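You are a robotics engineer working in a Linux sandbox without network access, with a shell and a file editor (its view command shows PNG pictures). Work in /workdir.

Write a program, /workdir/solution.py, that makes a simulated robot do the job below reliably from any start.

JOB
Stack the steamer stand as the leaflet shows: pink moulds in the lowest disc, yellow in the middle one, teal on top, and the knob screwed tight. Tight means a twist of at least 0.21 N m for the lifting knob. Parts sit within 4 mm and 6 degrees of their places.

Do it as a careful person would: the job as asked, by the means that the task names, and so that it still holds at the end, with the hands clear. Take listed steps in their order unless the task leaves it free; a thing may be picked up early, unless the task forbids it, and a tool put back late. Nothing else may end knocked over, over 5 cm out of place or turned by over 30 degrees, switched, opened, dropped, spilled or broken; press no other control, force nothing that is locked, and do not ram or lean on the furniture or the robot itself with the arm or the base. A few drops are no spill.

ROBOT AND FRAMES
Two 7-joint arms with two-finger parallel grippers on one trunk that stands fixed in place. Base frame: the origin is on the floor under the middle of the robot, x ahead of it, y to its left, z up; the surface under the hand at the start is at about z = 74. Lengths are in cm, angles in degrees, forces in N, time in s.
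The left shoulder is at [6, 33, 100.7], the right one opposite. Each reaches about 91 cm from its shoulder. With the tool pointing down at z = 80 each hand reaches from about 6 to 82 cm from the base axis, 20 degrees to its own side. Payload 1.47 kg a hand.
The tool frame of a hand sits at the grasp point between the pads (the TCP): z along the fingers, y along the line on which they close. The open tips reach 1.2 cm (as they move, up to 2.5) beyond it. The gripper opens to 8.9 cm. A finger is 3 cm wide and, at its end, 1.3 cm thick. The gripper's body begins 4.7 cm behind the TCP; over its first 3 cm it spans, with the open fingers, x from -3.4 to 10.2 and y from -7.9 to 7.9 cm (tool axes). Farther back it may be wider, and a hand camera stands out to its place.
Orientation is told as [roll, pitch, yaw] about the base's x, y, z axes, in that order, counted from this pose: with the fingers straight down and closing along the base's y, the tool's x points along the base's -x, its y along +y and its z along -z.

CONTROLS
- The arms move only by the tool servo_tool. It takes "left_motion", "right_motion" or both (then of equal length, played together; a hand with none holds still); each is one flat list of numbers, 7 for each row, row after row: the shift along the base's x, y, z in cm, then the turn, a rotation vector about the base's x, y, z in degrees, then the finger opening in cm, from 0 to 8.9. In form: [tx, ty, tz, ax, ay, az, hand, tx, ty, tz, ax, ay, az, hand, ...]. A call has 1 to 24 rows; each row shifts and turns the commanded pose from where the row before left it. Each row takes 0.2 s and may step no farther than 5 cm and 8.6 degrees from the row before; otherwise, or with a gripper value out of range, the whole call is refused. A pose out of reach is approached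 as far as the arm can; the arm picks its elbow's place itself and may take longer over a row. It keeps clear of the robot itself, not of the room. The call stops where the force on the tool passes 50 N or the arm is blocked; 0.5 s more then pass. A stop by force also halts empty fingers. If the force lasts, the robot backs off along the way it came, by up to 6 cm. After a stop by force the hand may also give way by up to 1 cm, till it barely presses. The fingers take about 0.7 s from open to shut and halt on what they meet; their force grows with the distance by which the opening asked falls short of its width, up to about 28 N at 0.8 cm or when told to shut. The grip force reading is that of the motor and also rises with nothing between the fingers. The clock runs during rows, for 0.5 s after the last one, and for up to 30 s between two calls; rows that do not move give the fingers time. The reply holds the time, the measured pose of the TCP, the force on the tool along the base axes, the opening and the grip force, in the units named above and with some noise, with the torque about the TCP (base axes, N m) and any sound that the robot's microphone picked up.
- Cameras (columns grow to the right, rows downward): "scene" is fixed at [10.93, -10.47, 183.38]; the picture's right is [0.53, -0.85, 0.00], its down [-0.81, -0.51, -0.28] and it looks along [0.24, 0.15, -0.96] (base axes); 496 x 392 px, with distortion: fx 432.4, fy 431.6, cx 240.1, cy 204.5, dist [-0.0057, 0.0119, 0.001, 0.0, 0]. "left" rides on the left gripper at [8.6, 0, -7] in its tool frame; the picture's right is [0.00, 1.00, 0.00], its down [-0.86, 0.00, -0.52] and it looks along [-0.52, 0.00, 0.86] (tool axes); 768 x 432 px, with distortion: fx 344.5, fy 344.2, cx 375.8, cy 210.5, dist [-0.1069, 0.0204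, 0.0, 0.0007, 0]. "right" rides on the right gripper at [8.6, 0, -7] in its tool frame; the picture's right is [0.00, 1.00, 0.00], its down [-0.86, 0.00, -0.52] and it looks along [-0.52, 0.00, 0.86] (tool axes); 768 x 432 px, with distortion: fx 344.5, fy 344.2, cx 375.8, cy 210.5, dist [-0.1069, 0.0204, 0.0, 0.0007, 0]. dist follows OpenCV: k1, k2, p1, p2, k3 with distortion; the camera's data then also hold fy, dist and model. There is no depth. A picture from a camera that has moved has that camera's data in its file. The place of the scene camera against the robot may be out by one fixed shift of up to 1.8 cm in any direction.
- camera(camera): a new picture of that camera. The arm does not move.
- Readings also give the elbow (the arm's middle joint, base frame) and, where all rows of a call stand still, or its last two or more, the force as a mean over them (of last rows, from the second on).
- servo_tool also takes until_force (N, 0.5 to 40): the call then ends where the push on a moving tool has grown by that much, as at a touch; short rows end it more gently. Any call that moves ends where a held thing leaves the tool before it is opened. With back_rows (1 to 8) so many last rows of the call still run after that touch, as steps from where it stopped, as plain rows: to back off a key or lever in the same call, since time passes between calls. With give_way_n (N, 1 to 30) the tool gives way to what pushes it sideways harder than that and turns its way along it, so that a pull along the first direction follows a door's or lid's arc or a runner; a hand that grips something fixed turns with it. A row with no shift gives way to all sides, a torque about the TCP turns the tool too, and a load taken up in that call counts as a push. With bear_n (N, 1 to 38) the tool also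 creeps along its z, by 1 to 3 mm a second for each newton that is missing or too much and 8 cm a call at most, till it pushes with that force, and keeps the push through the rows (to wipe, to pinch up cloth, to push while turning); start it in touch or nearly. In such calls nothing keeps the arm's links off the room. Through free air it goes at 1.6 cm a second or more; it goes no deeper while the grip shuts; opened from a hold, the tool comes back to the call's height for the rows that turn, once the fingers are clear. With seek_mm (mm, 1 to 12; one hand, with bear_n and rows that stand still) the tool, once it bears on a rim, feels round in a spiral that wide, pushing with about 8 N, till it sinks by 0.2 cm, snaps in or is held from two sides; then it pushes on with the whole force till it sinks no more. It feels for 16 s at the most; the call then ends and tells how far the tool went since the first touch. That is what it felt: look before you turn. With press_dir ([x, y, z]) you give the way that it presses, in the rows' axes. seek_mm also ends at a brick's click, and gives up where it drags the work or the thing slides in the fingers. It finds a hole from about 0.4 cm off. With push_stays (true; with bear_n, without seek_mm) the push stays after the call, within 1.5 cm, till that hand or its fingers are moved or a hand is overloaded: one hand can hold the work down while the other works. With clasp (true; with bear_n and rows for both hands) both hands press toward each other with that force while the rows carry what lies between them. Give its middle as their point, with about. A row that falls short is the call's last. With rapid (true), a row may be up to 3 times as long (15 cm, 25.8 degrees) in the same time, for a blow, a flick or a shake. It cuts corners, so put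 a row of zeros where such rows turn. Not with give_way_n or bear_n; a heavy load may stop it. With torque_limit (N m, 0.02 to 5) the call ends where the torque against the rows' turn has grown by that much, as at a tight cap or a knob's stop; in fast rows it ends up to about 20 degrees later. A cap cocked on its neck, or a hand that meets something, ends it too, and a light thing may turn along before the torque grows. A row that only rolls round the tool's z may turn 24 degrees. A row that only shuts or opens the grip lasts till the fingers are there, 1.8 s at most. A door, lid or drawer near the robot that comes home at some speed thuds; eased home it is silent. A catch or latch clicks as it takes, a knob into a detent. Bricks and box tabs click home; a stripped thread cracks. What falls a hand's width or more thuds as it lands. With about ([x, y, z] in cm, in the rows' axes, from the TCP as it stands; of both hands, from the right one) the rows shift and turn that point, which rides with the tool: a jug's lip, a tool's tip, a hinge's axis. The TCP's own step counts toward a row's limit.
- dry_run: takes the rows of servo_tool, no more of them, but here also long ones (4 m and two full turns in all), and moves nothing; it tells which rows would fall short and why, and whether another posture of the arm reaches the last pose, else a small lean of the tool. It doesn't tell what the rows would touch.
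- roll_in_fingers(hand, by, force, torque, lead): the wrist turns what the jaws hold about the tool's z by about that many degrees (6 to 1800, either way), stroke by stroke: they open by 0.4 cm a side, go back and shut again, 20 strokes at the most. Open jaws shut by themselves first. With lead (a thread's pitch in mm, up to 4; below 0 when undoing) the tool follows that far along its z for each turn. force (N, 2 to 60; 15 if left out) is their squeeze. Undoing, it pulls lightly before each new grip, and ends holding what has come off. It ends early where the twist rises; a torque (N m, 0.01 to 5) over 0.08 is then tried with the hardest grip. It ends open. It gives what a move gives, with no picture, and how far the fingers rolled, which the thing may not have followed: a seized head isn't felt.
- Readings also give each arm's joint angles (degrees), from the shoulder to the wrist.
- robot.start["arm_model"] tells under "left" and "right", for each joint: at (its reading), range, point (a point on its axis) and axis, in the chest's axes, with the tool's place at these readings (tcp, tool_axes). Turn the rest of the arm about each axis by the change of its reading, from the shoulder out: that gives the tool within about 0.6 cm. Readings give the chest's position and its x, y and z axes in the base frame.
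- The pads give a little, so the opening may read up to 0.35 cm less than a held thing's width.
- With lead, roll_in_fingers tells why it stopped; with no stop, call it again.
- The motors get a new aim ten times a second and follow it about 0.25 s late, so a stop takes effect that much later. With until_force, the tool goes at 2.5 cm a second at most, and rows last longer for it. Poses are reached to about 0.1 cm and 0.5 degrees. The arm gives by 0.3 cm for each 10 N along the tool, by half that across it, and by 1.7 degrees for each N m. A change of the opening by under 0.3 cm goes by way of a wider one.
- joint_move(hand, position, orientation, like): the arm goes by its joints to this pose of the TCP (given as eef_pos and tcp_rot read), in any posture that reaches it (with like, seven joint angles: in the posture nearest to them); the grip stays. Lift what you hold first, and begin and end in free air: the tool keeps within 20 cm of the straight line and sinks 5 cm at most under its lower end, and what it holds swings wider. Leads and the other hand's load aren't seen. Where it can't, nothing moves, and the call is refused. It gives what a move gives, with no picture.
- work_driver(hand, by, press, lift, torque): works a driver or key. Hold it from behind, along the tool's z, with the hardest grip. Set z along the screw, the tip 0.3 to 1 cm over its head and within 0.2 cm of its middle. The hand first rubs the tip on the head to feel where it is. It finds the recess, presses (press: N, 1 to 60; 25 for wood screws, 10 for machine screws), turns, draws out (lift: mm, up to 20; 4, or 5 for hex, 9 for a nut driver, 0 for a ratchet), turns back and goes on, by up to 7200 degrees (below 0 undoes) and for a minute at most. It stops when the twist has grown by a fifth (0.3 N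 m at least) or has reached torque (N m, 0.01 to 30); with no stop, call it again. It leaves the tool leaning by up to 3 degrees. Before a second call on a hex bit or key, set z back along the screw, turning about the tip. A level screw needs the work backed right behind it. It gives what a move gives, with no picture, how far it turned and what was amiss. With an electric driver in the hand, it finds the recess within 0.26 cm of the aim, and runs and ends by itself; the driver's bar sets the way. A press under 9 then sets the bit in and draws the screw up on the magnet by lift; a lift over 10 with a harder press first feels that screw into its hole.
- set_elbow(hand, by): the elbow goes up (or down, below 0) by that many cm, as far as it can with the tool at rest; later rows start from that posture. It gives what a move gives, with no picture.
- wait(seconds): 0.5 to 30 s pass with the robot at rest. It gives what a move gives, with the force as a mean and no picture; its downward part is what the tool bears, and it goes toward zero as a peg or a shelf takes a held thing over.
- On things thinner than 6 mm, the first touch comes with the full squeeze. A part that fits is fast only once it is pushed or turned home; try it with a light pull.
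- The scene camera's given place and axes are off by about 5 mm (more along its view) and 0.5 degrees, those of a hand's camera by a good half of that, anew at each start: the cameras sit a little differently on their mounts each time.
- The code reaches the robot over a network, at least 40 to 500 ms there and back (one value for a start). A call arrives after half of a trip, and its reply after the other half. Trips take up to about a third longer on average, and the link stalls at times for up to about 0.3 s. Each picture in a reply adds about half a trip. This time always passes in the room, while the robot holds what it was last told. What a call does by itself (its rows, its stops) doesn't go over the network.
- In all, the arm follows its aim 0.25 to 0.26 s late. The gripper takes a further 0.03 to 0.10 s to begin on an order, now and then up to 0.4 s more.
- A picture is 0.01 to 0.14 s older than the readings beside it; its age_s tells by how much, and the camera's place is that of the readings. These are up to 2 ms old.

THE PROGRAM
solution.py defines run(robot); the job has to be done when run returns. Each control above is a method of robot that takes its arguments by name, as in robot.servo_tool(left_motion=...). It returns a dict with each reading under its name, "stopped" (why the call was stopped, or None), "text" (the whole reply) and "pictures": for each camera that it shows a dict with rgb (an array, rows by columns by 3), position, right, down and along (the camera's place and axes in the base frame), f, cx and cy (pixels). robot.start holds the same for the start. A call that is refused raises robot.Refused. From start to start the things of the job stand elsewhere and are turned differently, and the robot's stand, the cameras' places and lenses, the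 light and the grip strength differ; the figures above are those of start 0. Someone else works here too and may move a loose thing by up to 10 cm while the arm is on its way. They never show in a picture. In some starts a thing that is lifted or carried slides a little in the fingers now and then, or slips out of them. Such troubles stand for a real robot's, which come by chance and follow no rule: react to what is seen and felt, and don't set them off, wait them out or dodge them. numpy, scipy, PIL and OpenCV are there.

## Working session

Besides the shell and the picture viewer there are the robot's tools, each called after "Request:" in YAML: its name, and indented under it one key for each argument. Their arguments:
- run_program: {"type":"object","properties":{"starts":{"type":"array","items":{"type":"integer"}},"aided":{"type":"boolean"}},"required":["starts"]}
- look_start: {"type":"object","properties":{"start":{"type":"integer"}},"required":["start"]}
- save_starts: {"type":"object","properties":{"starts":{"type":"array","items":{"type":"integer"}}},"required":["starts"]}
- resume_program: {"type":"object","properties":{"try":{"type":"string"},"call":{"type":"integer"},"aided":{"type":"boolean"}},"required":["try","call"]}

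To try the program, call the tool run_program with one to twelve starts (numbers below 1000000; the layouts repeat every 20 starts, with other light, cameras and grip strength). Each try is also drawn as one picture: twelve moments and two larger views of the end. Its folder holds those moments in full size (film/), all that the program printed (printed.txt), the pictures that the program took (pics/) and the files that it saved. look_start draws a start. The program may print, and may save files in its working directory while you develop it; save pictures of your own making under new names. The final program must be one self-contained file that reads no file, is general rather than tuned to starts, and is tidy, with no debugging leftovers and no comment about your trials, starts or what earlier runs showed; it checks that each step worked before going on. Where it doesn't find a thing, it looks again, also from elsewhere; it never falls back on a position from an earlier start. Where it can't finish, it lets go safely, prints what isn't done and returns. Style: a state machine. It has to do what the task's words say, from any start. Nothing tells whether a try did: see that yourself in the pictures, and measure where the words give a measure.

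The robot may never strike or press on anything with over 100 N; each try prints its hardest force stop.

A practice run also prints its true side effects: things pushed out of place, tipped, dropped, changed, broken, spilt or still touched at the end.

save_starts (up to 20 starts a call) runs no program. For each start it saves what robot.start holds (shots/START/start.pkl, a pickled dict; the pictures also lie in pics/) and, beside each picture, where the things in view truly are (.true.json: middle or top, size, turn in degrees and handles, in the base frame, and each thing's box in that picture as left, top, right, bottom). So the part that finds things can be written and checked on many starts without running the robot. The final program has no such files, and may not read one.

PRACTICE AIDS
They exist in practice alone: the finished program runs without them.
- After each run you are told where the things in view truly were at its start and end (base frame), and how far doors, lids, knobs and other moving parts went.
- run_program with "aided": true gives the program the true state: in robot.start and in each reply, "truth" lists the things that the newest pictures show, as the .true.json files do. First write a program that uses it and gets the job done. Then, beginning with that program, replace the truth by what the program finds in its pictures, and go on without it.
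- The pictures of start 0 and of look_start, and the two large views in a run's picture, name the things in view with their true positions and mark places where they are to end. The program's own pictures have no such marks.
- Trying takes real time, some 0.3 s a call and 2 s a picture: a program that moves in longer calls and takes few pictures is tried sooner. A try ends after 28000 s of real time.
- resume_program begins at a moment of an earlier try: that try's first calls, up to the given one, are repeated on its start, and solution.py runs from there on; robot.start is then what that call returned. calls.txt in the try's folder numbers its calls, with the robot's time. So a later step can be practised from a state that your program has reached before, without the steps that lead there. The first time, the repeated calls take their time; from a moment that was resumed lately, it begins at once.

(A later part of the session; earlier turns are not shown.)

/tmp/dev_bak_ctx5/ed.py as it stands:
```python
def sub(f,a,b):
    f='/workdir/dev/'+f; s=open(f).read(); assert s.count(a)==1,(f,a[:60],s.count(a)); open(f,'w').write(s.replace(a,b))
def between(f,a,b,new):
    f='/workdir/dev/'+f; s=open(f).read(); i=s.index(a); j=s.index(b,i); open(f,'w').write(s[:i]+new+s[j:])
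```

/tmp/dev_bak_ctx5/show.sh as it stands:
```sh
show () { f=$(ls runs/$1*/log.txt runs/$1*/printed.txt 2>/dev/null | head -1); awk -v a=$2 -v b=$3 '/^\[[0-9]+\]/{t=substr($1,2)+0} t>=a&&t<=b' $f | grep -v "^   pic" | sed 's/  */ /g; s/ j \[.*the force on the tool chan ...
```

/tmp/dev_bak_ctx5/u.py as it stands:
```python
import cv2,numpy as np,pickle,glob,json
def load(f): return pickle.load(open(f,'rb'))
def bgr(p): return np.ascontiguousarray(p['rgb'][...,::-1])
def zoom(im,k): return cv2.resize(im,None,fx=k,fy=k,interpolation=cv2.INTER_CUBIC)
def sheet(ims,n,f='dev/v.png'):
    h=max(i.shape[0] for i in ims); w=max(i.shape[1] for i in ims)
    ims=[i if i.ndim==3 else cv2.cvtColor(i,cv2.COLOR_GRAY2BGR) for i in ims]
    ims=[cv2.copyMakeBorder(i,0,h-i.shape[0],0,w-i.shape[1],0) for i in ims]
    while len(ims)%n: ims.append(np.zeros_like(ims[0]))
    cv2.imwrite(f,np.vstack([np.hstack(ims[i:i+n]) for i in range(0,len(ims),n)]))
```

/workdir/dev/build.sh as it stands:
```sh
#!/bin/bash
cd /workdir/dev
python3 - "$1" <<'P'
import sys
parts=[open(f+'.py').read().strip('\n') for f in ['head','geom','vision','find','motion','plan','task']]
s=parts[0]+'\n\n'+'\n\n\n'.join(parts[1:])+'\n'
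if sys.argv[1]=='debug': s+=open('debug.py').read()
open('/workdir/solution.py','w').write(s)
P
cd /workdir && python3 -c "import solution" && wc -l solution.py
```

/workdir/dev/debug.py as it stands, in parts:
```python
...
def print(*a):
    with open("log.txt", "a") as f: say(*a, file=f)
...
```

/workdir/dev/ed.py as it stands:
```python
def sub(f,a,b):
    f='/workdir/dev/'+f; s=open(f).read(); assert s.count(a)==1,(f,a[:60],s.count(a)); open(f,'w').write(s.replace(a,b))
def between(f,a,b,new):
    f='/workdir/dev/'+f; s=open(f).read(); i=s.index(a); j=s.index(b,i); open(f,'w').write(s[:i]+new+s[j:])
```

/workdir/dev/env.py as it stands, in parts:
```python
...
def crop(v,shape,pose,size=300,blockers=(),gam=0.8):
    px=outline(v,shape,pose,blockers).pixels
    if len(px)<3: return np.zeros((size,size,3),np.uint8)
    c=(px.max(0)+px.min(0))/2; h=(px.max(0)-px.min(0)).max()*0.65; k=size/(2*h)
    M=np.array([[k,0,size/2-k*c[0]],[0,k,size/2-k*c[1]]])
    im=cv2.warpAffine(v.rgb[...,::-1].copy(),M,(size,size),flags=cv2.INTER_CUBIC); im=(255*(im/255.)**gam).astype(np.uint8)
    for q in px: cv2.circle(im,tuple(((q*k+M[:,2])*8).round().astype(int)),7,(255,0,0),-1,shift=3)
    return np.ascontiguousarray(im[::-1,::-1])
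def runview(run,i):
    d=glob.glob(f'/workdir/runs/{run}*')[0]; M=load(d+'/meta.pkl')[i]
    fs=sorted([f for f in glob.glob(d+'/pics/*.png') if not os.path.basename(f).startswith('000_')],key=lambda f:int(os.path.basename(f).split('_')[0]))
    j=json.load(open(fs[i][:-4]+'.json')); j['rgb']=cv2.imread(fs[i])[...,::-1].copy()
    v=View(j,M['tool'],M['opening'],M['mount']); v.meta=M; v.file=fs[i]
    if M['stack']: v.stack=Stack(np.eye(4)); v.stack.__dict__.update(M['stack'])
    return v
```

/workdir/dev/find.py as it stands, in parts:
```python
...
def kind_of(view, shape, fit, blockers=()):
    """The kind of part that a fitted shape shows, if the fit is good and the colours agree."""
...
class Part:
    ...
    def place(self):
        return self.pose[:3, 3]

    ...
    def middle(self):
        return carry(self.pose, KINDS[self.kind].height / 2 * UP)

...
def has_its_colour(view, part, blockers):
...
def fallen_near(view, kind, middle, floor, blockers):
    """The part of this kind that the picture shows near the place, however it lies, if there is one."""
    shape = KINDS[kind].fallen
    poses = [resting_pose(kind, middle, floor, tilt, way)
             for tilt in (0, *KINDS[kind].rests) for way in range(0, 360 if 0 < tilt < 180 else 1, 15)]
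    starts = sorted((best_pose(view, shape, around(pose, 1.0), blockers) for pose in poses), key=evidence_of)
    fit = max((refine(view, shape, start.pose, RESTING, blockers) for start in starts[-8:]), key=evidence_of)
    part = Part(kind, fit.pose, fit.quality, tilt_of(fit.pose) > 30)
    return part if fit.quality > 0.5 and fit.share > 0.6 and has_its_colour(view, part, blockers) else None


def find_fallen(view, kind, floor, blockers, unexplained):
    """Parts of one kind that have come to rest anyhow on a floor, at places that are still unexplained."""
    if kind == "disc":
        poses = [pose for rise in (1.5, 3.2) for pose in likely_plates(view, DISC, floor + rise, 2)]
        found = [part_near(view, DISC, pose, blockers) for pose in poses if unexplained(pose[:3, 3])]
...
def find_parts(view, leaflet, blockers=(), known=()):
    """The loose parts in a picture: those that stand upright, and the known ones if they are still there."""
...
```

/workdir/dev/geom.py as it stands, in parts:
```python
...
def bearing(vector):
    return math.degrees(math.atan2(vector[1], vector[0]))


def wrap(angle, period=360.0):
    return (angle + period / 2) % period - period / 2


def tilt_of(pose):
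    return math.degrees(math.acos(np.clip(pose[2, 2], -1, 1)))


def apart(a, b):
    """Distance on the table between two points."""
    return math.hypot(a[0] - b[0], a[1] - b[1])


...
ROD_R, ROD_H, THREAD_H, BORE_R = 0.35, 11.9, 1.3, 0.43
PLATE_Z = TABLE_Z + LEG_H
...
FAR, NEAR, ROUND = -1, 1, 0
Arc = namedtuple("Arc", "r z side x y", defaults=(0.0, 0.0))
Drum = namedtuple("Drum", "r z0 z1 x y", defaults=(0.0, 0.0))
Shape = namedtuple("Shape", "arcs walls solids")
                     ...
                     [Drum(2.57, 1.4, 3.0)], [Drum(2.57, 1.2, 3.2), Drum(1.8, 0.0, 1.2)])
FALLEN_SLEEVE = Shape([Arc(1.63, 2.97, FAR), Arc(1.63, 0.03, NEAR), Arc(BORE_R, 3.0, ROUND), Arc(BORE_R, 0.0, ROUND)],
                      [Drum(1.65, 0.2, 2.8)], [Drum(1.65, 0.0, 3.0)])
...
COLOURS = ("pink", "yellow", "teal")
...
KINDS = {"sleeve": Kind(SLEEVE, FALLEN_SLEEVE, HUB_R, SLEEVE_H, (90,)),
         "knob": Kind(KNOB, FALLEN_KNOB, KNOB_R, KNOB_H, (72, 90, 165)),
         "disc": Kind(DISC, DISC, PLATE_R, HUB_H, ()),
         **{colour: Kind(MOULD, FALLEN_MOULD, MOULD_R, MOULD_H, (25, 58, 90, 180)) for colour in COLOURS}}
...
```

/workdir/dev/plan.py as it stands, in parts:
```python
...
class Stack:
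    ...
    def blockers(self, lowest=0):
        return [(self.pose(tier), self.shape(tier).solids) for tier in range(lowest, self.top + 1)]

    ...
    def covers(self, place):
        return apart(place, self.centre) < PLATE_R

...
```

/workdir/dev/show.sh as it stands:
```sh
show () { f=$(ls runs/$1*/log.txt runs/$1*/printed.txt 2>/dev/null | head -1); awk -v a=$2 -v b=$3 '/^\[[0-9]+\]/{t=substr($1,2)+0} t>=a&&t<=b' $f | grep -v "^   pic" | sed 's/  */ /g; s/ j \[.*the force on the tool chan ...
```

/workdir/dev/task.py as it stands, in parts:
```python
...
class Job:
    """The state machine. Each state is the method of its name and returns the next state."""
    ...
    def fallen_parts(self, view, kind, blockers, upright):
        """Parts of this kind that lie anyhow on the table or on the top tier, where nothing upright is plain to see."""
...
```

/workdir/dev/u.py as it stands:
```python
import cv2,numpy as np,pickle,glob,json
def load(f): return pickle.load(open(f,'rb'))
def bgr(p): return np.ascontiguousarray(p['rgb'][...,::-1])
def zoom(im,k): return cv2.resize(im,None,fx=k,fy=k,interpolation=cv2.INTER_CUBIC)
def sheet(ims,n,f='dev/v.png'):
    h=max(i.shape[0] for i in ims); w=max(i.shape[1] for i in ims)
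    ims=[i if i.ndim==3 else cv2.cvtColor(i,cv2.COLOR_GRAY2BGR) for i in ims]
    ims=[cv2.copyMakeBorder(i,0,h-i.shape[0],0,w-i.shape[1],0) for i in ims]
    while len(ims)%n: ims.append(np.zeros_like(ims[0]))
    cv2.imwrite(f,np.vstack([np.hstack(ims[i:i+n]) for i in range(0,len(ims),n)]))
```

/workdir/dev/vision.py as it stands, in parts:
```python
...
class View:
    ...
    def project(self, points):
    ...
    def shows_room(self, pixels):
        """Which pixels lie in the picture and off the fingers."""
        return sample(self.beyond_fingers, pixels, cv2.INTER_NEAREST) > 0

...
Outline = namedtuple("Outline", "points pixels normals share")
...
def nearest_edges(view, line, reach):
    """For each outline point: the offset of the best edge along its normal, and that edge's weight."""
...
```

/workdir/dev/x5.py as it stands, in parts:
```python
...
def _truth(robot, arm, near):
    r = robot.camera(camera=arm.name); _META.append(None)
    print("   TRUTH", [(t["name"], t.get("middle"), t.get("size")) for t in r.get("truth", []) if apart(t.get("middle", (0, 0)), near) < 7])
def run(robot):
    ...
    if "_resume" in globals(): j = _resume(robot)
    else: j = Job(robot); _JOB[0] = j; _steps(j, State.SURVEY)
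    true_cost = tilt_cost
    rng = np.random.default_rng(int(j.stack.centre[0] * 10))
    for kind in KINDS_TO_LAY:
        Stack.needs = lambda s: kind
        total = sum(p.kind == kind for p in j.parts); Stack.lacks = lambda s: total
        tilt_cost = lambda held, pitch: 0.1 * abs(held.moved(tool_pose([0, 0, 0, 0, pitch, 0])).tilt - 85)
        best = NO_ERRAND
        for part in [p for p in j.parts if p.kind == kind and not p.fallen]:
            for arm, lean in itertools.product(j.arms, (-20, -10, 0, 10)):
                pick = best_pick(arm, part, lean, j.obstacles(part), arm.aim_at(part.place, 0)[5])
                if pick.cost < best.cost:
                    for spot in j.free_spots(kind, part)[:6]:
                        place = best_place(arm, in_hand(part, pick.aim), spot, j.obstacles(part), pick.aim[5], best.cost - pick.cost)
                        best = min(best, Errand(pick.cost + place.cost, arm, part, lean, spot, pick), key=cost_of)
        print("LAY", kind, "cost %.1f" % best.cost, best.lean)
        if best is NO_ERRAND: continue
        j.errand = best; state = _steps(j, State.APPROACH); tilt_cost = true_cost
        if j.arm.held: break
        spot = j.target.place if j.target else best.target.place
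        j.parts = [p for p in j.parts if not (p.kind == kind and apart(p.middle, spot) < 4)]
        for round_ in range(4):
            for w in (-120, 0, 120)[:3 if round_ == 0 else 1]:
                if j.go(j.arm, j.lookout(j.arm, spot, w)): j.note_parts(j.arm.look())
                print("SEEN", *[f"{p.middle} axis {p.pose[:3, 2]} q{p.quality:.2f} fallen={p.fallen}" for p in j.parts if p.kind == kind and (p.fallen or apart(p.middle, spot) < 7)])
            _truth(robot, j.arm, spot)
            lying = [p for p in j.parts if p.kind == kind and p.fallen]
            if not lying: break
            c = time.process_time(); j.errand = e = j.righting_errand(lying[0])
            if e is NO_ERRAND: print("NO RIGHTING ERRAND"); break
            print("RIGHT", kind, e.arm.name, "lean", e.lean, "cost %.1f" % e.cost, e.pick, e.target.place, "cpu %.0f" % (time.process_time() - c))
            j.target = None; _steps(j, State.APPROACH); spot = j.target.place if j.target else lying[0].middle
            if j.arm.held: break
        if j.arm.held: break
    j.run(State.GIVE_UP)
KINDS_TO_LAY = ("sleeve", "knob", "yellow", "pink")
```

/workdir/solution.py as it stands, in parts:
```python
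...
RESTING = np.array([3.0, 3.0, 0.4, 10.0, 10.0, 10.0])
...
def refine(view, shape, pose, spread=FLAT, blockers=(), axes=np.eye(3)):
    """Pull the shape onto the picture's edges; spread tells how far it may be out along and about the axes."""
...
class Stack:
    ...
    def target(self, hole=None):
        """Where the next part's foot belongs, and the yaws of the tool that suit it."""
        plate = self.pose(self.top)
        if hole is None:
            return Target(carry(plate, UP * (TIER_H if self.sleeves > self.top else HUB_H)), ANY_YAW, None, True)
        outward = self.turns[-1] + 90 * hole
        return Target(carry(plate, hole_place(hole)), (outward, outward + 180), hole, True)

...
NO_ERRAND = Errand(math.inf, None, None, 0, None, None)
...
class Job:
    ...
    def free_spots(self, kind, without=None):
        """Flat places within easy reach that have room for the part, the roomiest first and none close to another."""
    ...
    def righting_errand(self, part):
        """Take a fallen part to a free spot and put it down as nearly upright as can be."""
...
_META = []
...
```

```bash
cd /workdir; source dev/show.sh; show 024_start43 0 900 230 | grep -v "^\[[0-9]*\] " | grep -v "^ stack\|^ glide\|^ goal" | cut -c1-230
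```

```text
LAY sleeve cost 1.6 -20
 elbow left [ 28.66 40.2 118.72] -> [ 19.87 30.36 127.11] [ 175. -20. -135. 119. -22. 68. -6.]
 unwind left [ 175. -20. -135. 119. -22. 68. -6.] -> [ 52. 9. -19. 97. -6. 92. -27.] [ 44.82 11.13 101.52 -0.1 -20.1 119.9 ] 6 s
 part sleeve [39.23 11.88 73.99] tilt 0.0 q 0.88 misturn 0.0 open 3.2 21.9
 held q 0.71 [ 0.9 -0. 3.84] d [ 0.12 0.07 -0.11] swing 0.0
 held q 0.76 [0.91 0.01 3.81] d [ 0.01 0.01 -0.02] swing 0.0
 ! left [ 63.17 21.24 77.07 0.1 55.2 105.3 ] -> [ 63.06 21.27 76.51 -0.36 55.12 104.76] F [ 1.2 -0.3 0.3] o 3.2 TOUCH
 left [ 0.06 -0.08 -0.14 0.1 0.2 0.3 ] F [ 1.2 -0.3 0.3] j [ 18. 43. -27. 107. 89. 70. -140.] w -63
SEEN [63.68 19.48 75.45] axis [ 0.28 -0.95 -0.1 ] q0.80 fallen=True
SEEN [41.42 25.26 75.75] axis [ 0.41 0.91 -0.03] q0.61 fallen=True [54.1 6.15 79.84] axis [ 0.64 -0.77 -0.04] q0.58 fallen=True [53.39 12.62 79.96] axis [-0.98 -0.21 -0.02] q0.59 fallen=True
SEEN [41.42 25.26 75.75] axis [ 0.41 0.91 -0.03] q0.61 fallen=True [54.1 6.15 79.84] axis [ 0.64 -0.77 -0.04] q0.58 fallen=True [63.64 19.31 75.84] axis [-0.26 0.97 0. ] q0.93 fallen=True [56.84 8.21 79.9 ] axis [-0.96 0.29 -0.02]
 TRUTH []
RIGHT sleeve left lean 60 cost 6.0 Choice(cost=np.float64(4.779200194782474), aim=array([ 40.5 , 23.22, 77.03, 0. , 60. , 245.78]), width=3.3) [39.7 1.2 74.2] cpu 1
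 elbow left [ -5.95 8.88 113.33] -> [ 11.9 18.73 126.14] [ 75. 22. -23. 134. -46. 68. 152.]
The sleeve part is not as it was seen; looking for it again.
 fallen sleeve [54.1 6.15 79.84] axis [ 0.64 -0.77 -0.04] q0.58 sleeve [56.84 8.21 79.9 ] axis [-0.96 0.29 -0.02] q0.64 sleeve [61.42 18.93 76.02] axis [ 0.23 -0.97 0.07] q0.53
 elbow left [ 15.4 58.68 112.72] -> [ 3.01 41.53 129.13] [ 51. -24. -35. 140. -16. 61. -107.]
SEEN [56.84 8.21 79.9 ] axis [-0.96 0.29 -0.02] q0.64 fallen=True [61.42 18.93 76.02] axis [ 0.23 -0.97 0.07] q0.53 fallen=True [51.52 46.82 75.72] axis [ 0.7 -0.71 -0.08] q0.66 fallen=True [63.72 19.32 75.66] axis [-0.28 0.96 0.0
 TRUTH []
RIGHT sleeve right lean 60 cost 3.4 Choice(cost=np.float64(1.6469624632500057), aim=array([ 54.68, 8.86, 81.2 , 0. , 60. , -196.81]), width=3.3) [39.7 1.2 74.2] cpu 2
 elbow right [ 0.33 -6.79 113.05] -> [ 11.57 -11.98 120.83] [ 80. 38. -23. 104. -66. 50. 129.]
The sleeve part is not as it was seen; looking for it again.
 fallen sleeve [51.52 46.82 75.72] axis [ 0.7 -0.71 -0.08] q0.66 sleeve [63.33 19.16 75.44] axis [-0.27 0.96 -0.03] q0.71 sleeve [57.02 5.9 78.04] axis [-0.54 0.84 0.09] q0.51 sleeve [59.8 9.19 77.99] axis [-0.22 -0.97 0.01] q0.57
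SEEN [51.52 46.82 75.72] axis [ 0.7 -0.71 -0.08] q0.66 fallen=True [57.02 5.9 78.04] axis [-0.54 0.84 0.09] q0.51 fallen=True [59.8 9.19 77.99] axis [-0.22 -0.97 0.01] q0.57 fallen=True [63.32 19.66 75.59] axis [-0.32 0.94 0.06] q
 TRUTH []
RIGHT sleeve left lean -20 cost 6.4 Choice(cost=np.float64(3.270722219366291), aim=array([ 51.1 , 47.25, 77.37, 0. , -20. , 314.6 ]), width=3.3) [39.7 17.7 74.2] cpu 2
The sleeve part is not as it was seen; looking for it again.
 fallen sleeve [57.02 5.9 78.04] axis [-0.54 0.84 0.09] q0.51 sleeve [59.8 9.19 77.99] axis [-0.22 -0.97 0.01] q0.57 sleeve [63.32 19.66 75.59] axis [-0.32 0.94 0.06] q0.85
SEEN [57.02 5.9 78.04] axis [-0.54 0.84 0.09] q0.51 fallen=True [59.8 9.19 77.99] axis [-0.22 -0.97 0.01] q0.57 fallen=True [63.32 19.66 75.59] axis [-0.32 0.94 0.06] q0.85 fallen=True
 TRUTH []
NO RIGHTING ERRAND
LAY knob cost 2.2 -20
 fallen sleeve [57.02 5.9 78.04] axis [-0.54 0.84 0.09] q0.51 sleeve [59.8 9.19 77.99] axis [-0.22 -0.97 0.01] q0.57 sleeve [63.32 19.66 75.59] axis [-0.32 0.94 0.06] q0.85
 part knob [ 62.58 -40.71 74.07] tilt 0.0 q 0.76 misturn 0.0 open 3.1 24.2
 held q 0.71 [0.97 0. 3.71] d [ 0.12 0.05 -0.1 ] swing 0.0
 held q 0.71 [0.96 0. 3.73] d [-0.01 0. 0.02] swing -0.0
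 ! right [ 66.68 -30.12 77.17 -0.5 50.1 -135.3 ] -> [ 66.87 -30.13 76.02 -0. 50.08 -135.04] F [0.4 0.7 2.1] o 3.1 TOUCH
 left [-0.1 0.08 0.37 -0.5 0.1 -0.3 ] F [0.4 0.7 2.1] j [ -34. 40. 33. 112. 83. 20. -134.] w -42
SEEN [ 68.33 -28.76 75.99] axis [-0.6 -0.7 0.38] q0.87 fallen=True
SEEN [ 68.28 -28.8 75.75] axis [-0.7 -0.71 -0.01] q0.88 fallen=True
SEEN [ 68.35 -28.77 75.88] axis [-0.59 -0.71 0.37] q0.86 fallen=True [50.9 2.28 77.87] axis [0.51 0.86 0.06] q0.53 fallen=True
 TRUTH []
RIGHT knob right lean 60 cost 1.5 Choice(cost=np.float64(1.0840274039640867), aim=array([ 66.58, -30.89, 77.36, 0. , 60. , -129.73]), width=3.1) [ 62.58 -40.71 74.07] cpu 1
 fallen sleeve [57.02 5.9 78.04] axis [-0.54 0.84 0.09] q0.51 sleeve [59.8 9.19 77.99] axis [-0.22 -0.97 0.01] q0.57 sleeve [63.32 19.66 75.59] axis [-0.32 0.94 0.06] q0.85 knob [50.9 2.28 77.87] axis [0.51 0.86 0.06] q0.53 knob [
 part knob [ 69.27 -27.72 75.36] tilt 69.3 q 0.81 misturn 0.0 open 3.13 27.7
 held q 0.79 [ 0.38 -0.01 4.71] d [0.09 0.11 0.01] swing 0.0
 held q 0.78 [ 0.38 -0.01 4.71] d [-0. 0.01 0. ] swing -0.0
 ! right [ 62.98 -40.51 78.82 0.3 -10. -134.9 ] -> [ 62.73 -40.21 78.14 -0.36 -9.96 -135.12] F [ 0. -0.1 -0.8] o 3.13 TOUCH
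 left [ 0.1 -0.1 0.03 0.3 0. 0.1 ] F [ 0. -0.1 -0.8] j [ -1. 37. -4. 95. -6. 55. -46.] w -53
SEEN [50.9 2.28 77.87] axis [0.51 0.86 0.06] q0.53 fallen=True [ 62.49 -40.76 75.79] axis [ 0. -0. 1.] q0.84 fallen=False
 TRUTH []
RIGHT knob right lean 30 cost 37.6 Choice(cost=np.float64(19.975158058737854), aim=array([ 50.72, 1.98, 79.67, 0. , 30. , -120.51]), width=3.1) [39.7 17.7 74.2] cpu 2
The knob part is not as it was seen; looking for it again.
 fallen sleeve [59.8 9.19 77.99] axis [-0.22 -0.97 0.01] q0.57 sleeve [63.32 19.66 75.59] axis [-0.32 0.94 0.06] q0.85 knob [57.02 4.38 80.59] axis [ 0.13 0.23 -0.96] q0.63
SEEN [56.11 5. 80.11] axis [ 0.31 0.04 -0.95] q0.53 fallen=True
 TRUTH []
NO RIGHTING ERRAND
LAY yellow cost 1.3 -20
 fallen sleeve [59.8 9.19 77.99] axis [-0.22 -0.97 0.01] q0.57 knob [56.11 5. 80.11] axis [ 0.31 0.04 -0.95] q0.53 sleeve [63.15 19.67 75.68] axis [ 0.28 -0.96 0. ] q0.74
 part yellow [ 50.56 -28.09 74.37] tilt 0.0 q 0.86 misturn 0.0 open 5.13 16.3
 held q 0.69 [0.93 0.01 4. ] d [ 0.07 -0.01 -0.1 ] swing 0.0
 held q 0.70 [0.93 0.02 4. ] d [ 0. 0.01 -0.01] swing -0.0
 ! right [ 38.1 2.81 77.43 -0.4 59.9 -225.1 ] -> [ 37.95 2.82 77.23 0.44 60.16 -224.84] F [ 0.3 0.3 -0.1] o 5.13 TOUCH
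 left [ 0.04 -0.07 -0.29 -0.4 -0.1 -0.1 ] F [ 0.3 0.3 -0.1] j [ 48. 44. 26. 104. -66. 90. 155.] w 93
SEEN [39.46 1.44 76.8 ] axis [-0.73 0.68 0.04] q0.83 fallen=True
SEEN [39.57 1.41 76.7 ] axis [-0.73 0.69 0.04] q0.79 fallen=True
SEEN [39.58 1.31 76.86] axis [-0.73 0.68 0.06] q0.76 fallen=True
 TRUTH []
RIGHT yellow right lean 10 cost 37.8 Choice(cost=np.float64(21.844927747814143), aim=array([ 39.34, 1.54, 78.38, 0. , 10. , -43.24]), width=5.3) [39.7 17.7 74.2] cpu 2
 fallen sleeve [63.15 19.67 75.68] axis [ 0.28 -0.96 0. ] q0.74 sleeve [49.1 2.61 80.1 ] axis [-0.72 -0.69 -0.01] q0.50 yellow [39.54 1.46 76.71] axis [-0.73 0.68 0.04] q0.86 sleeve [54.6 10.89 79.81] axis [ 0.16 -0.99 -0. ] q0.60
 part yellow [40.7 0.37 76.64] tilt 87.6 q 0.86 misturn 0.0 open 5.07 15.6
 held q 0.80 [-2.3 -0.01 1.53] d [-0.06 -0.03 0.17] swing 0.0
 held q 0.80 [-2.3 -0. 1.52] d [ 0. 0. -0.] swing 0.0
 ! right [ 38.6 17.46 77.87 0. 60. -165.3 ] -> [ 38.73 17.6 77.68 0. 60.12 -165.04] F [0.3 0.3 0.1] o 5.07 TOUCH
 left [ 0. 0.05 -0.18 0. 0. -0.3 ] F [0.3 0.3 0.1] j [ 69. 35. 0. 115. -105. 47. 147.] w 42
SEEN [37.92 17.21 75.56] axis [ 0. -0. 1.] q0.78 fallen=False
 TRUTH []
LAY pink cost 1.0 -20
 fallen sleeve [64.04 19.14 75.61] axis [-0.28 0.96 -0.06] q0.88
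 part pink [ 42.21 -29.91 74.36] tilt 0.0 q 0.86 misturn 0.0 open 5.23 17.1
 held q 0.67 [0.89 0.01 4. ] d [ 0.06 0.02 -0.11] swing 0.0
 held q 0.67 [0.89 0.02 4. ] d [ 0. 0. -0.01] swing 0.0
 ! right [ 37.67 2.39 77.52 0.3 59.8 -209.8 ] -> [ 37.6 2.32 76.99 0.52 59.88 -209.8 ] F [-0.4 -0.1 0.4] o 5.23 TOUCH
 left [-0.03 0. -0.21 0.3 -0.2 0.2 ] F [-0.4 -0.1 0.4] j [ 28. 47. 49. 117. -86. 95. 156.] w 78
 elbow right [ 31.5 -40.11 114.02] -> [ 13.52 -30.7 129.59] [ -23. 9. 72. 116. -9. 61. -113.]
SEEN [39.54 2.1 76.78] axis [-0.88 0.48 0.03] q0.88 fallen=True
SEEN [39.73 2.1 76.86] axis [-0.87 0.49 0.05] q0.80 fallen=True
SEEN [39.64 1.95 76.75] axis [-0.88 0.48 0.05] q0.79 fallen=True
 TRUTH []
RIGHT pink right lean 60 cost 2.4 Choice(cost=np.float64(1.523472865471321), aim=array([ 37.97, 2.86, 77.54, 0. , 60. , -208.58]), width=5.3) [ 42.21 -29.91 74.36] cpu 1
 fallen sleeve [64.04 19.14 75.61] axis [-0.28 0.96 -0.06] q0.88 pink [39.57 2.08 76.56] axis [-0.87 0.5 0.03] q0.80
 part pink [40.96 1.29 76.5 ] tilt 88.0 q 0.80 misturn 0.0 open 5.07 13.7
 held q 0.68 [1.15 0.02 3.47] d [0.16 0.08 0.03] swing 0.0
 held q 0.60 [ 1.12 -0.03 3.49] d [-0.03 -0.05 0.02] swing 0.0
 ! right [ 42.65 -30.16 78.21 -0.1 -25. -209.8 ] -> [ 42.7 -29.99 77.39 0.12 -25. -210.24] F [ 0. -1.4 0.3] o 5.07 TOUCH
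 left [-0.02 0.02 0.12 -0.1 0. 0.2 ] F [ 0. -1.4 0.3] j [ 6. 16. -8. 130. 16. 58. 16.] w 34
SEEN [ 42.06 -29.85 75.98] axis [ 0. -0. 1.] q0.85 fallen=False
 TRUTH []
Not done: stopped at the pink part.
```

```bash
cd /workdir/dev; cat > t8.py <<'EOF'
from env import *
import time
def job_for(v):
    j=Job.__new__(Job); j.stack=v.stack; j.leaflet=v.meta['leaflet']; j.parts=[]; return j
run='024_start43'; M=load(f'/workdir/runs/{run}/meta.pkl'); R=[]
idx=[i for i,m in enumerate(M) if m and m['stack'] and not m['held']]
for i in idx[int(sys.argv[1])::2]:
    v=runview(run,i); j=job_for(v); bl=v.stack.blockers()
    up=[p for p in find_parts(v,j.leaflet,bl) if not (j.stack.covers(p.place) and p.place[2]<PLATE_Z-.5)]
    for kind in ('sleeve','knob'):
        R+=[(i,p.kind,p.pose,p.quality) for p in j.fallen_parts(v,kind,bl,up)]
pickle.dump(R,open(f'/tmp/R{sys.argv[1]}.pkl','wb'))
EOF
(python3 t8.py 0 & python3 t8.py 1; wait); cat > t9.py <<'EOF'
from env import *
R=sorted(load('/tmp/R0.pkl')+load('/tmp/R1.pkl'),key=lambda r:(r[1],-r[3])); ims=[]
for i,kind,pose,q in R:
    v=runview('024_start43',i); p=Part(kind,pose,q,True)
    true=apart(p.middle,(63.7,19.2) if kind=='sleeve' else (68.3,-28.8))<1.5
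    im=crop(v,p.shape,pose,140); cv2.putText(im,'%d %s %.2f'%(i,kind[0],q),(2,12),0,.45,(0,255,0) if true else (0,0,255),1); ims.append(im)
sheet(ims,10,'v.png'); print(len(ims))
EOF
python3 t9.py
```

```text
73
```

View /workdir/dev/v.png

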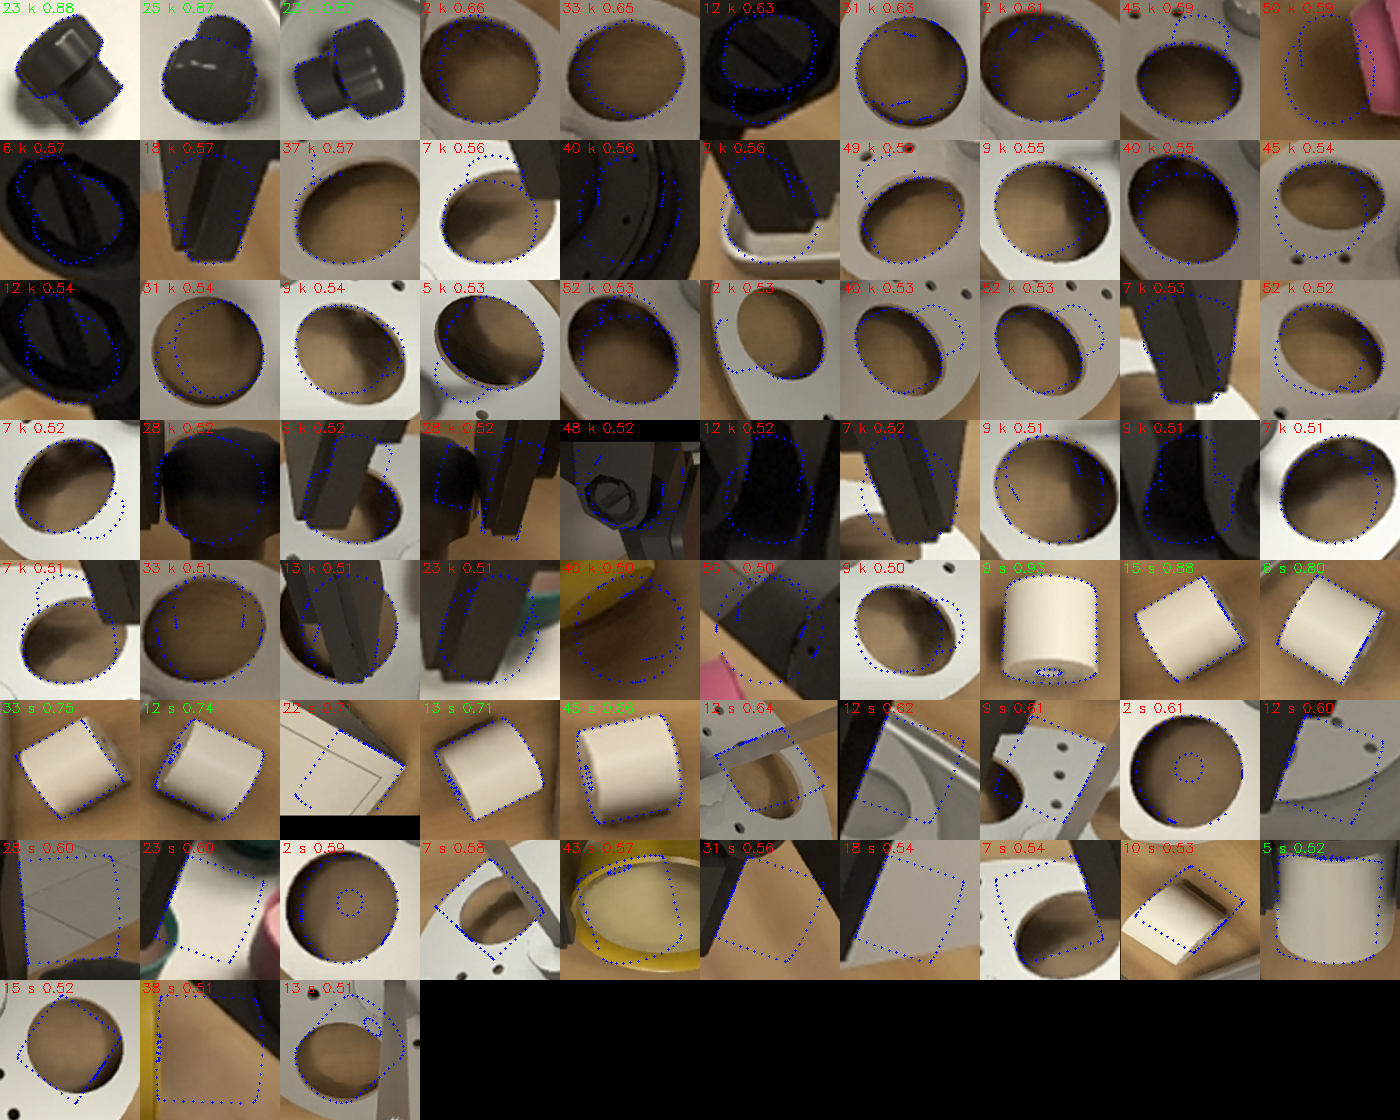

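```bash
cd /workdir/dev; cat > t1b.py <<'EOF'
from env import *
ims=[]
for i in (7,18,9,23):
    v=runview('024_start43',i); im=v.rgb[...,::-1].copy(); c,_=cv2.findContours(v.beyond_fingers,cv2.RETR_LIST,cv2.CHAIN_APPROX_SIMPLE); cv2.drawContours(im,c,-1,(0,255,0),1); ims.append(cv2.resize(im,None,fx=.75,fy=.75)); print(i,v.file[-14:],v.opening,v.meta['hand'],v.meta['time'],np.abs(v.told@np.linalg.inv(_C) - v.tool).max() if False else '')
sheet(ims,2,'v.png')
EOF
python3 t1b.py
```

```text
7 s/084_left.png 4.84 left 170.3 
18 s/124_left.png 4.59 right 307.5 
9 s/088_left.png 4.84 left 188.9 
23 /150_right.png 4.64 right 369.9 
```

View /workdir/dev/v.png

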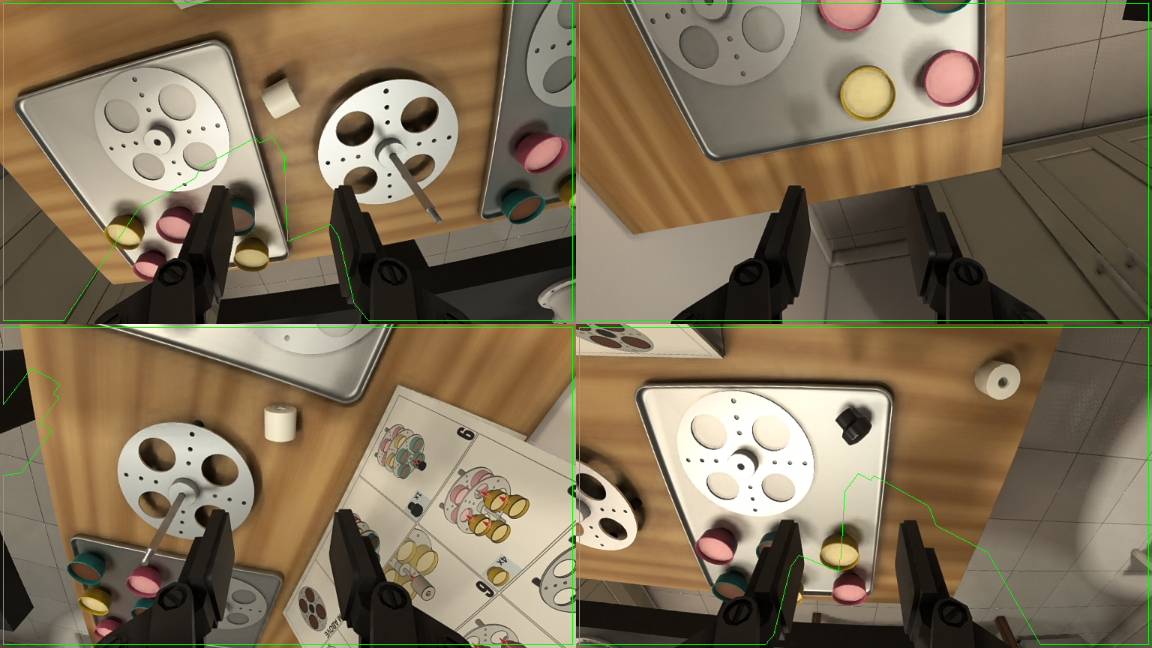

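```bash
cd /workdir/dev; ls ../runs/024_start43/pics/*.png | head -5; ls ../runs/024_start43/pics/*.png | wc -l; python3 -c "
from env import *
print(len(load('/workdir/runs/024_start43/meta.pkl')))"; grep -c camera ../runs/024_start43/calls.txt; tail -3 ../runs/024_start43/calls.txt
```

```text
../runs/024_start43/pics/042_right.png
../runs/024_start43/pics/044_left.png
../runs/024_start43/pics/045_right.png
../runs/024_start43/pics/056_left.png
../runs/024_start43/pics/067_left.png
58
56
70
253 806.8 s camera
254 810.7 s camera
255 813.2 s servo_tool
```

```bash
cd /workdir/dev; python3 - <<'EOF'
from ed import *
sub('env.py',"    j=json.load(open(fs[i][:-4]+'.json'));","""    want=(M['tool']@_C)[:3,3]
    i=min(range(i,min(i+3,len(fs))),key=lambda k:round(np.linalg.norm(want-json.load(open(fs[k][:-4]+'.json'))['position'])/1.5))
    j=json.load(open(fs[i][:-4]+'.json'));""")
sub('geom.py',"FALLEN_SLEEVE = Shape([Arc(1.63, 2.97, FAR), Arc(1.63, 0.03, NEAR), Arc(BORE_R, 3.0, ROUND), Arc(BORE_R, 0.0, ROUND)],","FALLEN_SLEEVE = Shape([Arc(r, z, ROUND) for r in (1.63, BORE_R) for z in (0.0, 3.0)],")
EOF
(python3 t8.py 0 & python3 t8.py 1; wait); python3 t9.py
```

```text
76
```

View /workdir/dev/v.png

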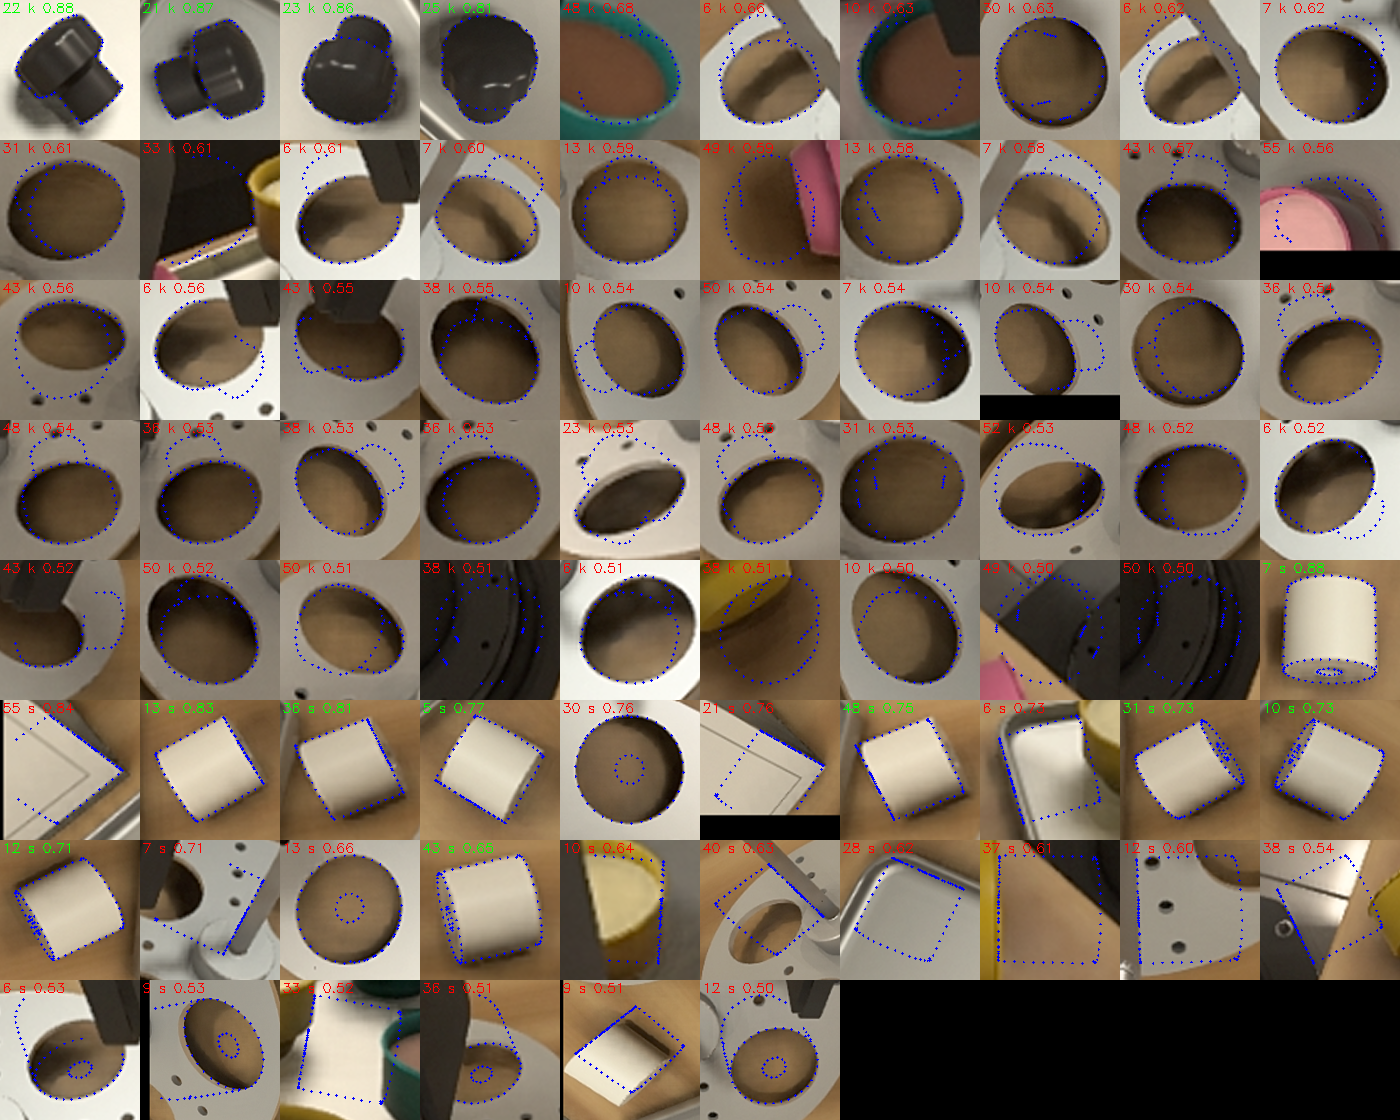

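```bash
cd /workdir/dev; cat > t10.py <<'EOF'
from env import *
R=[r for r in load('/tmp/R0.pkl')+load('/tmp/R1.pkl') if r[1]=='sleeve']
def sil(view,part):
    hull=cv2.convexHull(view.project(part.hull()).astype(np.float32))[:,0].astype(float); hull=np.vstack([hull,hull[:1]])
    s=np.r_[0,np.cumsum(np.linalg.norm(np.diff(hull,axis=0),axis=1))]; at=lambda t:np.stack([np.interp(t%s[-1],s,c) for c in hull.T],1)
    t=np.linspace(0,s[-1],48,endpoint=False); al=at(t+2)-at(t-2); n=al[:,::-1]*(1,-1)/np.linalg.norm(al,axis=1,keepdims=True)
    off,w=nearest_edges(view,Outline(None,at(t),n,1),1.5)
    return np.mean((np.abs(off)<2)*np.minimum(w/.6,1)*view.shows_room(at(t)))
bore=[Arc(BORE_R,z,ROUND) for z in (0,3.)]; W=[Drum(1.65,.2,2.8)]; W2=W+[Drum(1.65,.35,2.8)]; S=[Drum(1.65,0,3.)]
sil_arcs=[Arc(1.63,2.97,FAR),Arc(1.63,.03,NEAR)]; rnd=[Arc(1.63,z,ROUND) for z in (0,3.)]
for name,shape in dict(old=Shape(sil_arcs+bore,W,S),bal=Shape(sil_arcs,W2,S),balb=Shape(sil_arcs+bore,W2,S),rnd=Shape(rnd+bore,W2*2,S)).items():
    KINDS['sleeve']=KINDS['sleeve']._replace(fallen=shape); T=[];F=[]
    for i,kind,pose,q in R:
        v=runview('024_start43',i); p=Part(kind,pose,q,True); true=apart(p.middle,(63.7,19.2))<1.5
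        floor=min([74.2,76.3,78.3],key=lambda f:abs(f+1.65-p.middle[2]))
        r=fallen_near(v,kind,np.r_[p.middle[:2],floor+1.65],floor,v.stack.blockers())
        if r: (T if true else F).append('%d:%.2f/%.2f'%(i,r.quality,sil(v,r))+('(%.1f,%.0f)'%(np.linalg.norm(r.middle-(63.7,19.25,75.65)),wrap(bearing(r.pose[:3,2])-105,180)) if true else ''))
    print(name,'\n T',*T,'\n F',*F)
EOF
python3 t10.py
```

```text
old 
 T 12:0.71/0.94(0.4,1) 5:0.80/0.98(0.3,1) 7:0.93/0.99(0.2,-0) 10:0.75/0.92(0.1,1) 13:0.85/1.00(0.6,4) 31:0.74/0.98(0.7,1) 36:0.83/0.89(1.2,6) 43:0.67/0.84(0.8,2) 48:0.81/0.91(1.1,5) 
 F 6:0.65/0.70 6:0.59/0.43 9:0.75/0.91 12:0.50/0.47 33:0.51/0.50 37:0.56/0.46 40:0.58/0.47 10:0.66/0.45 13:0.65/0.92 21:0.71/0.41 28:0.58/0.50 38:0.61/0.64 55:0.80/0.55
bal 
 T 12:0.88/0.96(0.4,1) 5:0.87/1.00(0.2,2) 7:0.98/0.99(0.1,1) 10:0.91/0.92(0.1,1) 13:0.90/1.00(0.6,4) 31:0.89/0.96(0.7,0) 36:0.81/0.92(1.1,6) 43:0.77/0.84(0.8,2) 48:0.81/0.86(1.0,1) 
 F 6:0.61/0.75 6:0.56/0.31 9:0.94/0.91 30:0.98/0.90 33:0.50/0.48 7:0.58/0.43 13:0.90/1.00 21:0.52/0.41 38:0.56/0.65 55:0.72/0.56
balb 
 T 12:0.75/0.96(0.4,0) 5:0.84/0.98(0.3,2) 7:0.94/0.99(0.2,-0) 10:0.79/0.92(0.2,1) 13:0.90/1.00(0.6,3) 31:0.78/0.98(0.7,1) 36:0.83/0.90(1.1,6) 43:0.67/0.84(0.8,2) 48:0.82/0.90(1.1,6) 
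 F 6:0.60/0.69 6:0.54/0.43 9:0.80/0.91 12:0.52/0.52 37:0.51/0.46 40:0.53/0.47 10:0.62/0.45 13:0.76/1.00 21:0.61/0.43 28:0.54/0.51 55:0.78/0.56
rnd 
 T 12:0.82/0.96(0.5,1) 5:0.85/1.00(0.3,2) 7:0.92/0.99(0.1,-0) 10:0.81/0.92(0.2,0) 13:0.89/1.00(0.6,4) 31:0.82/0.98(0.7,2) 36:0.85/0.89(1.1,7) 43:0.65/0.83(0.8,2) 48:0.83/0.91(1.1,7) 
 F 6:0.60/0.70 9:0.83/0.90 12:0.54/0.52 33:0.68/0.61 37:0.53/0.50 7:0.66/0.38 10:0.60/0.45 21:0.58/0.43 28:0.53/0.51 38:0.57/0.62 55:0.79/0.56
```

```bash
cd /workdir/dev; python3 - <<'EOF'
from ed import *
sub('geom.py','''FALLEN_SLEEVE = Shape([Arc(r, z, ROUND) for r in (1.63, BORE_R) for z in (0.0, 3.0)],
                      [Drum(1.65, 0.2, 2.8)], [Drum(1.65, 0.0, 3.0)])''','''FALLEN_SLEEVE = Shape([Arc(1.63, 2.97, FAR), Arc(1.63, 0.03, NEAR)],
                      [Drum(1.65, 0.2, 2.8), Drum(1.65, 0.35, 2.8)], [Drum(1.65, 0.0, 3.0)])''')
sub('find.py','''    part = Part(kind, fit.pose, fit.quality, tilt_of(fit.pose) > 30)
    return part if fit.quality > 0.5 and fit.share > 0.6 and has_its_colour(view, part, blockers) else None
''','''    part = Part(kind, fit.pose, fit.quality, tilt_of(fit.pose) > 30)
    if fit.quality < (0.5 if kind in COLOURS else 0.73) or fit.share < 0.6 or not has_its_colour(view, part, blockers):
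        return None
    if part.fallen or kind in COLOURS:
        return part
    fit = refine(view, part.shape, fit.pose, RESTING, blockers)
    return Part(kind, fit.pose, fit.quality) if kind_of(view, part.shape, fit, blockers) else None
''')
sub('x5.py','''    _META.append(None)''' if False else '''KINDS_TO_LAY = ("sleeve", "knob", "yellow", "pink")''','''KINDS_TO_LAY = ("sleeve", "knob", "teal", "sleeve")''')
sub('x5.py','''j.errand = e = j.righting_errand(lying[0])''','''lying.sort(key=lambda p: -p.quality); j.errand = e = j.righting_errand(lying[0])''')
sub('x5.py','''e.pick, e.target.place''','''e.pick.aim, e.target.place''')
sub('x5.py','''            _truth(robot, j.arm, spot)\n''','')
sub('x5.py','''        best = NO_ERRAND
''','''        best = NO_ERRAND; spots = j.free_spots(kind); spots = [spots[k] for k in rng.permutation(len(spots))[:3]]
''')
sub('x5.py','j.free_spots(kind, part)[:6]','spots')
sub('x5.py','(-20, -10, 0, 10)','(-20, -10)')
EOF
cd ..; dev/build.sh debug; cat dev/x5.py >> solution.py; python3 -c "import solution"
```

```text
1893 solution.py
```

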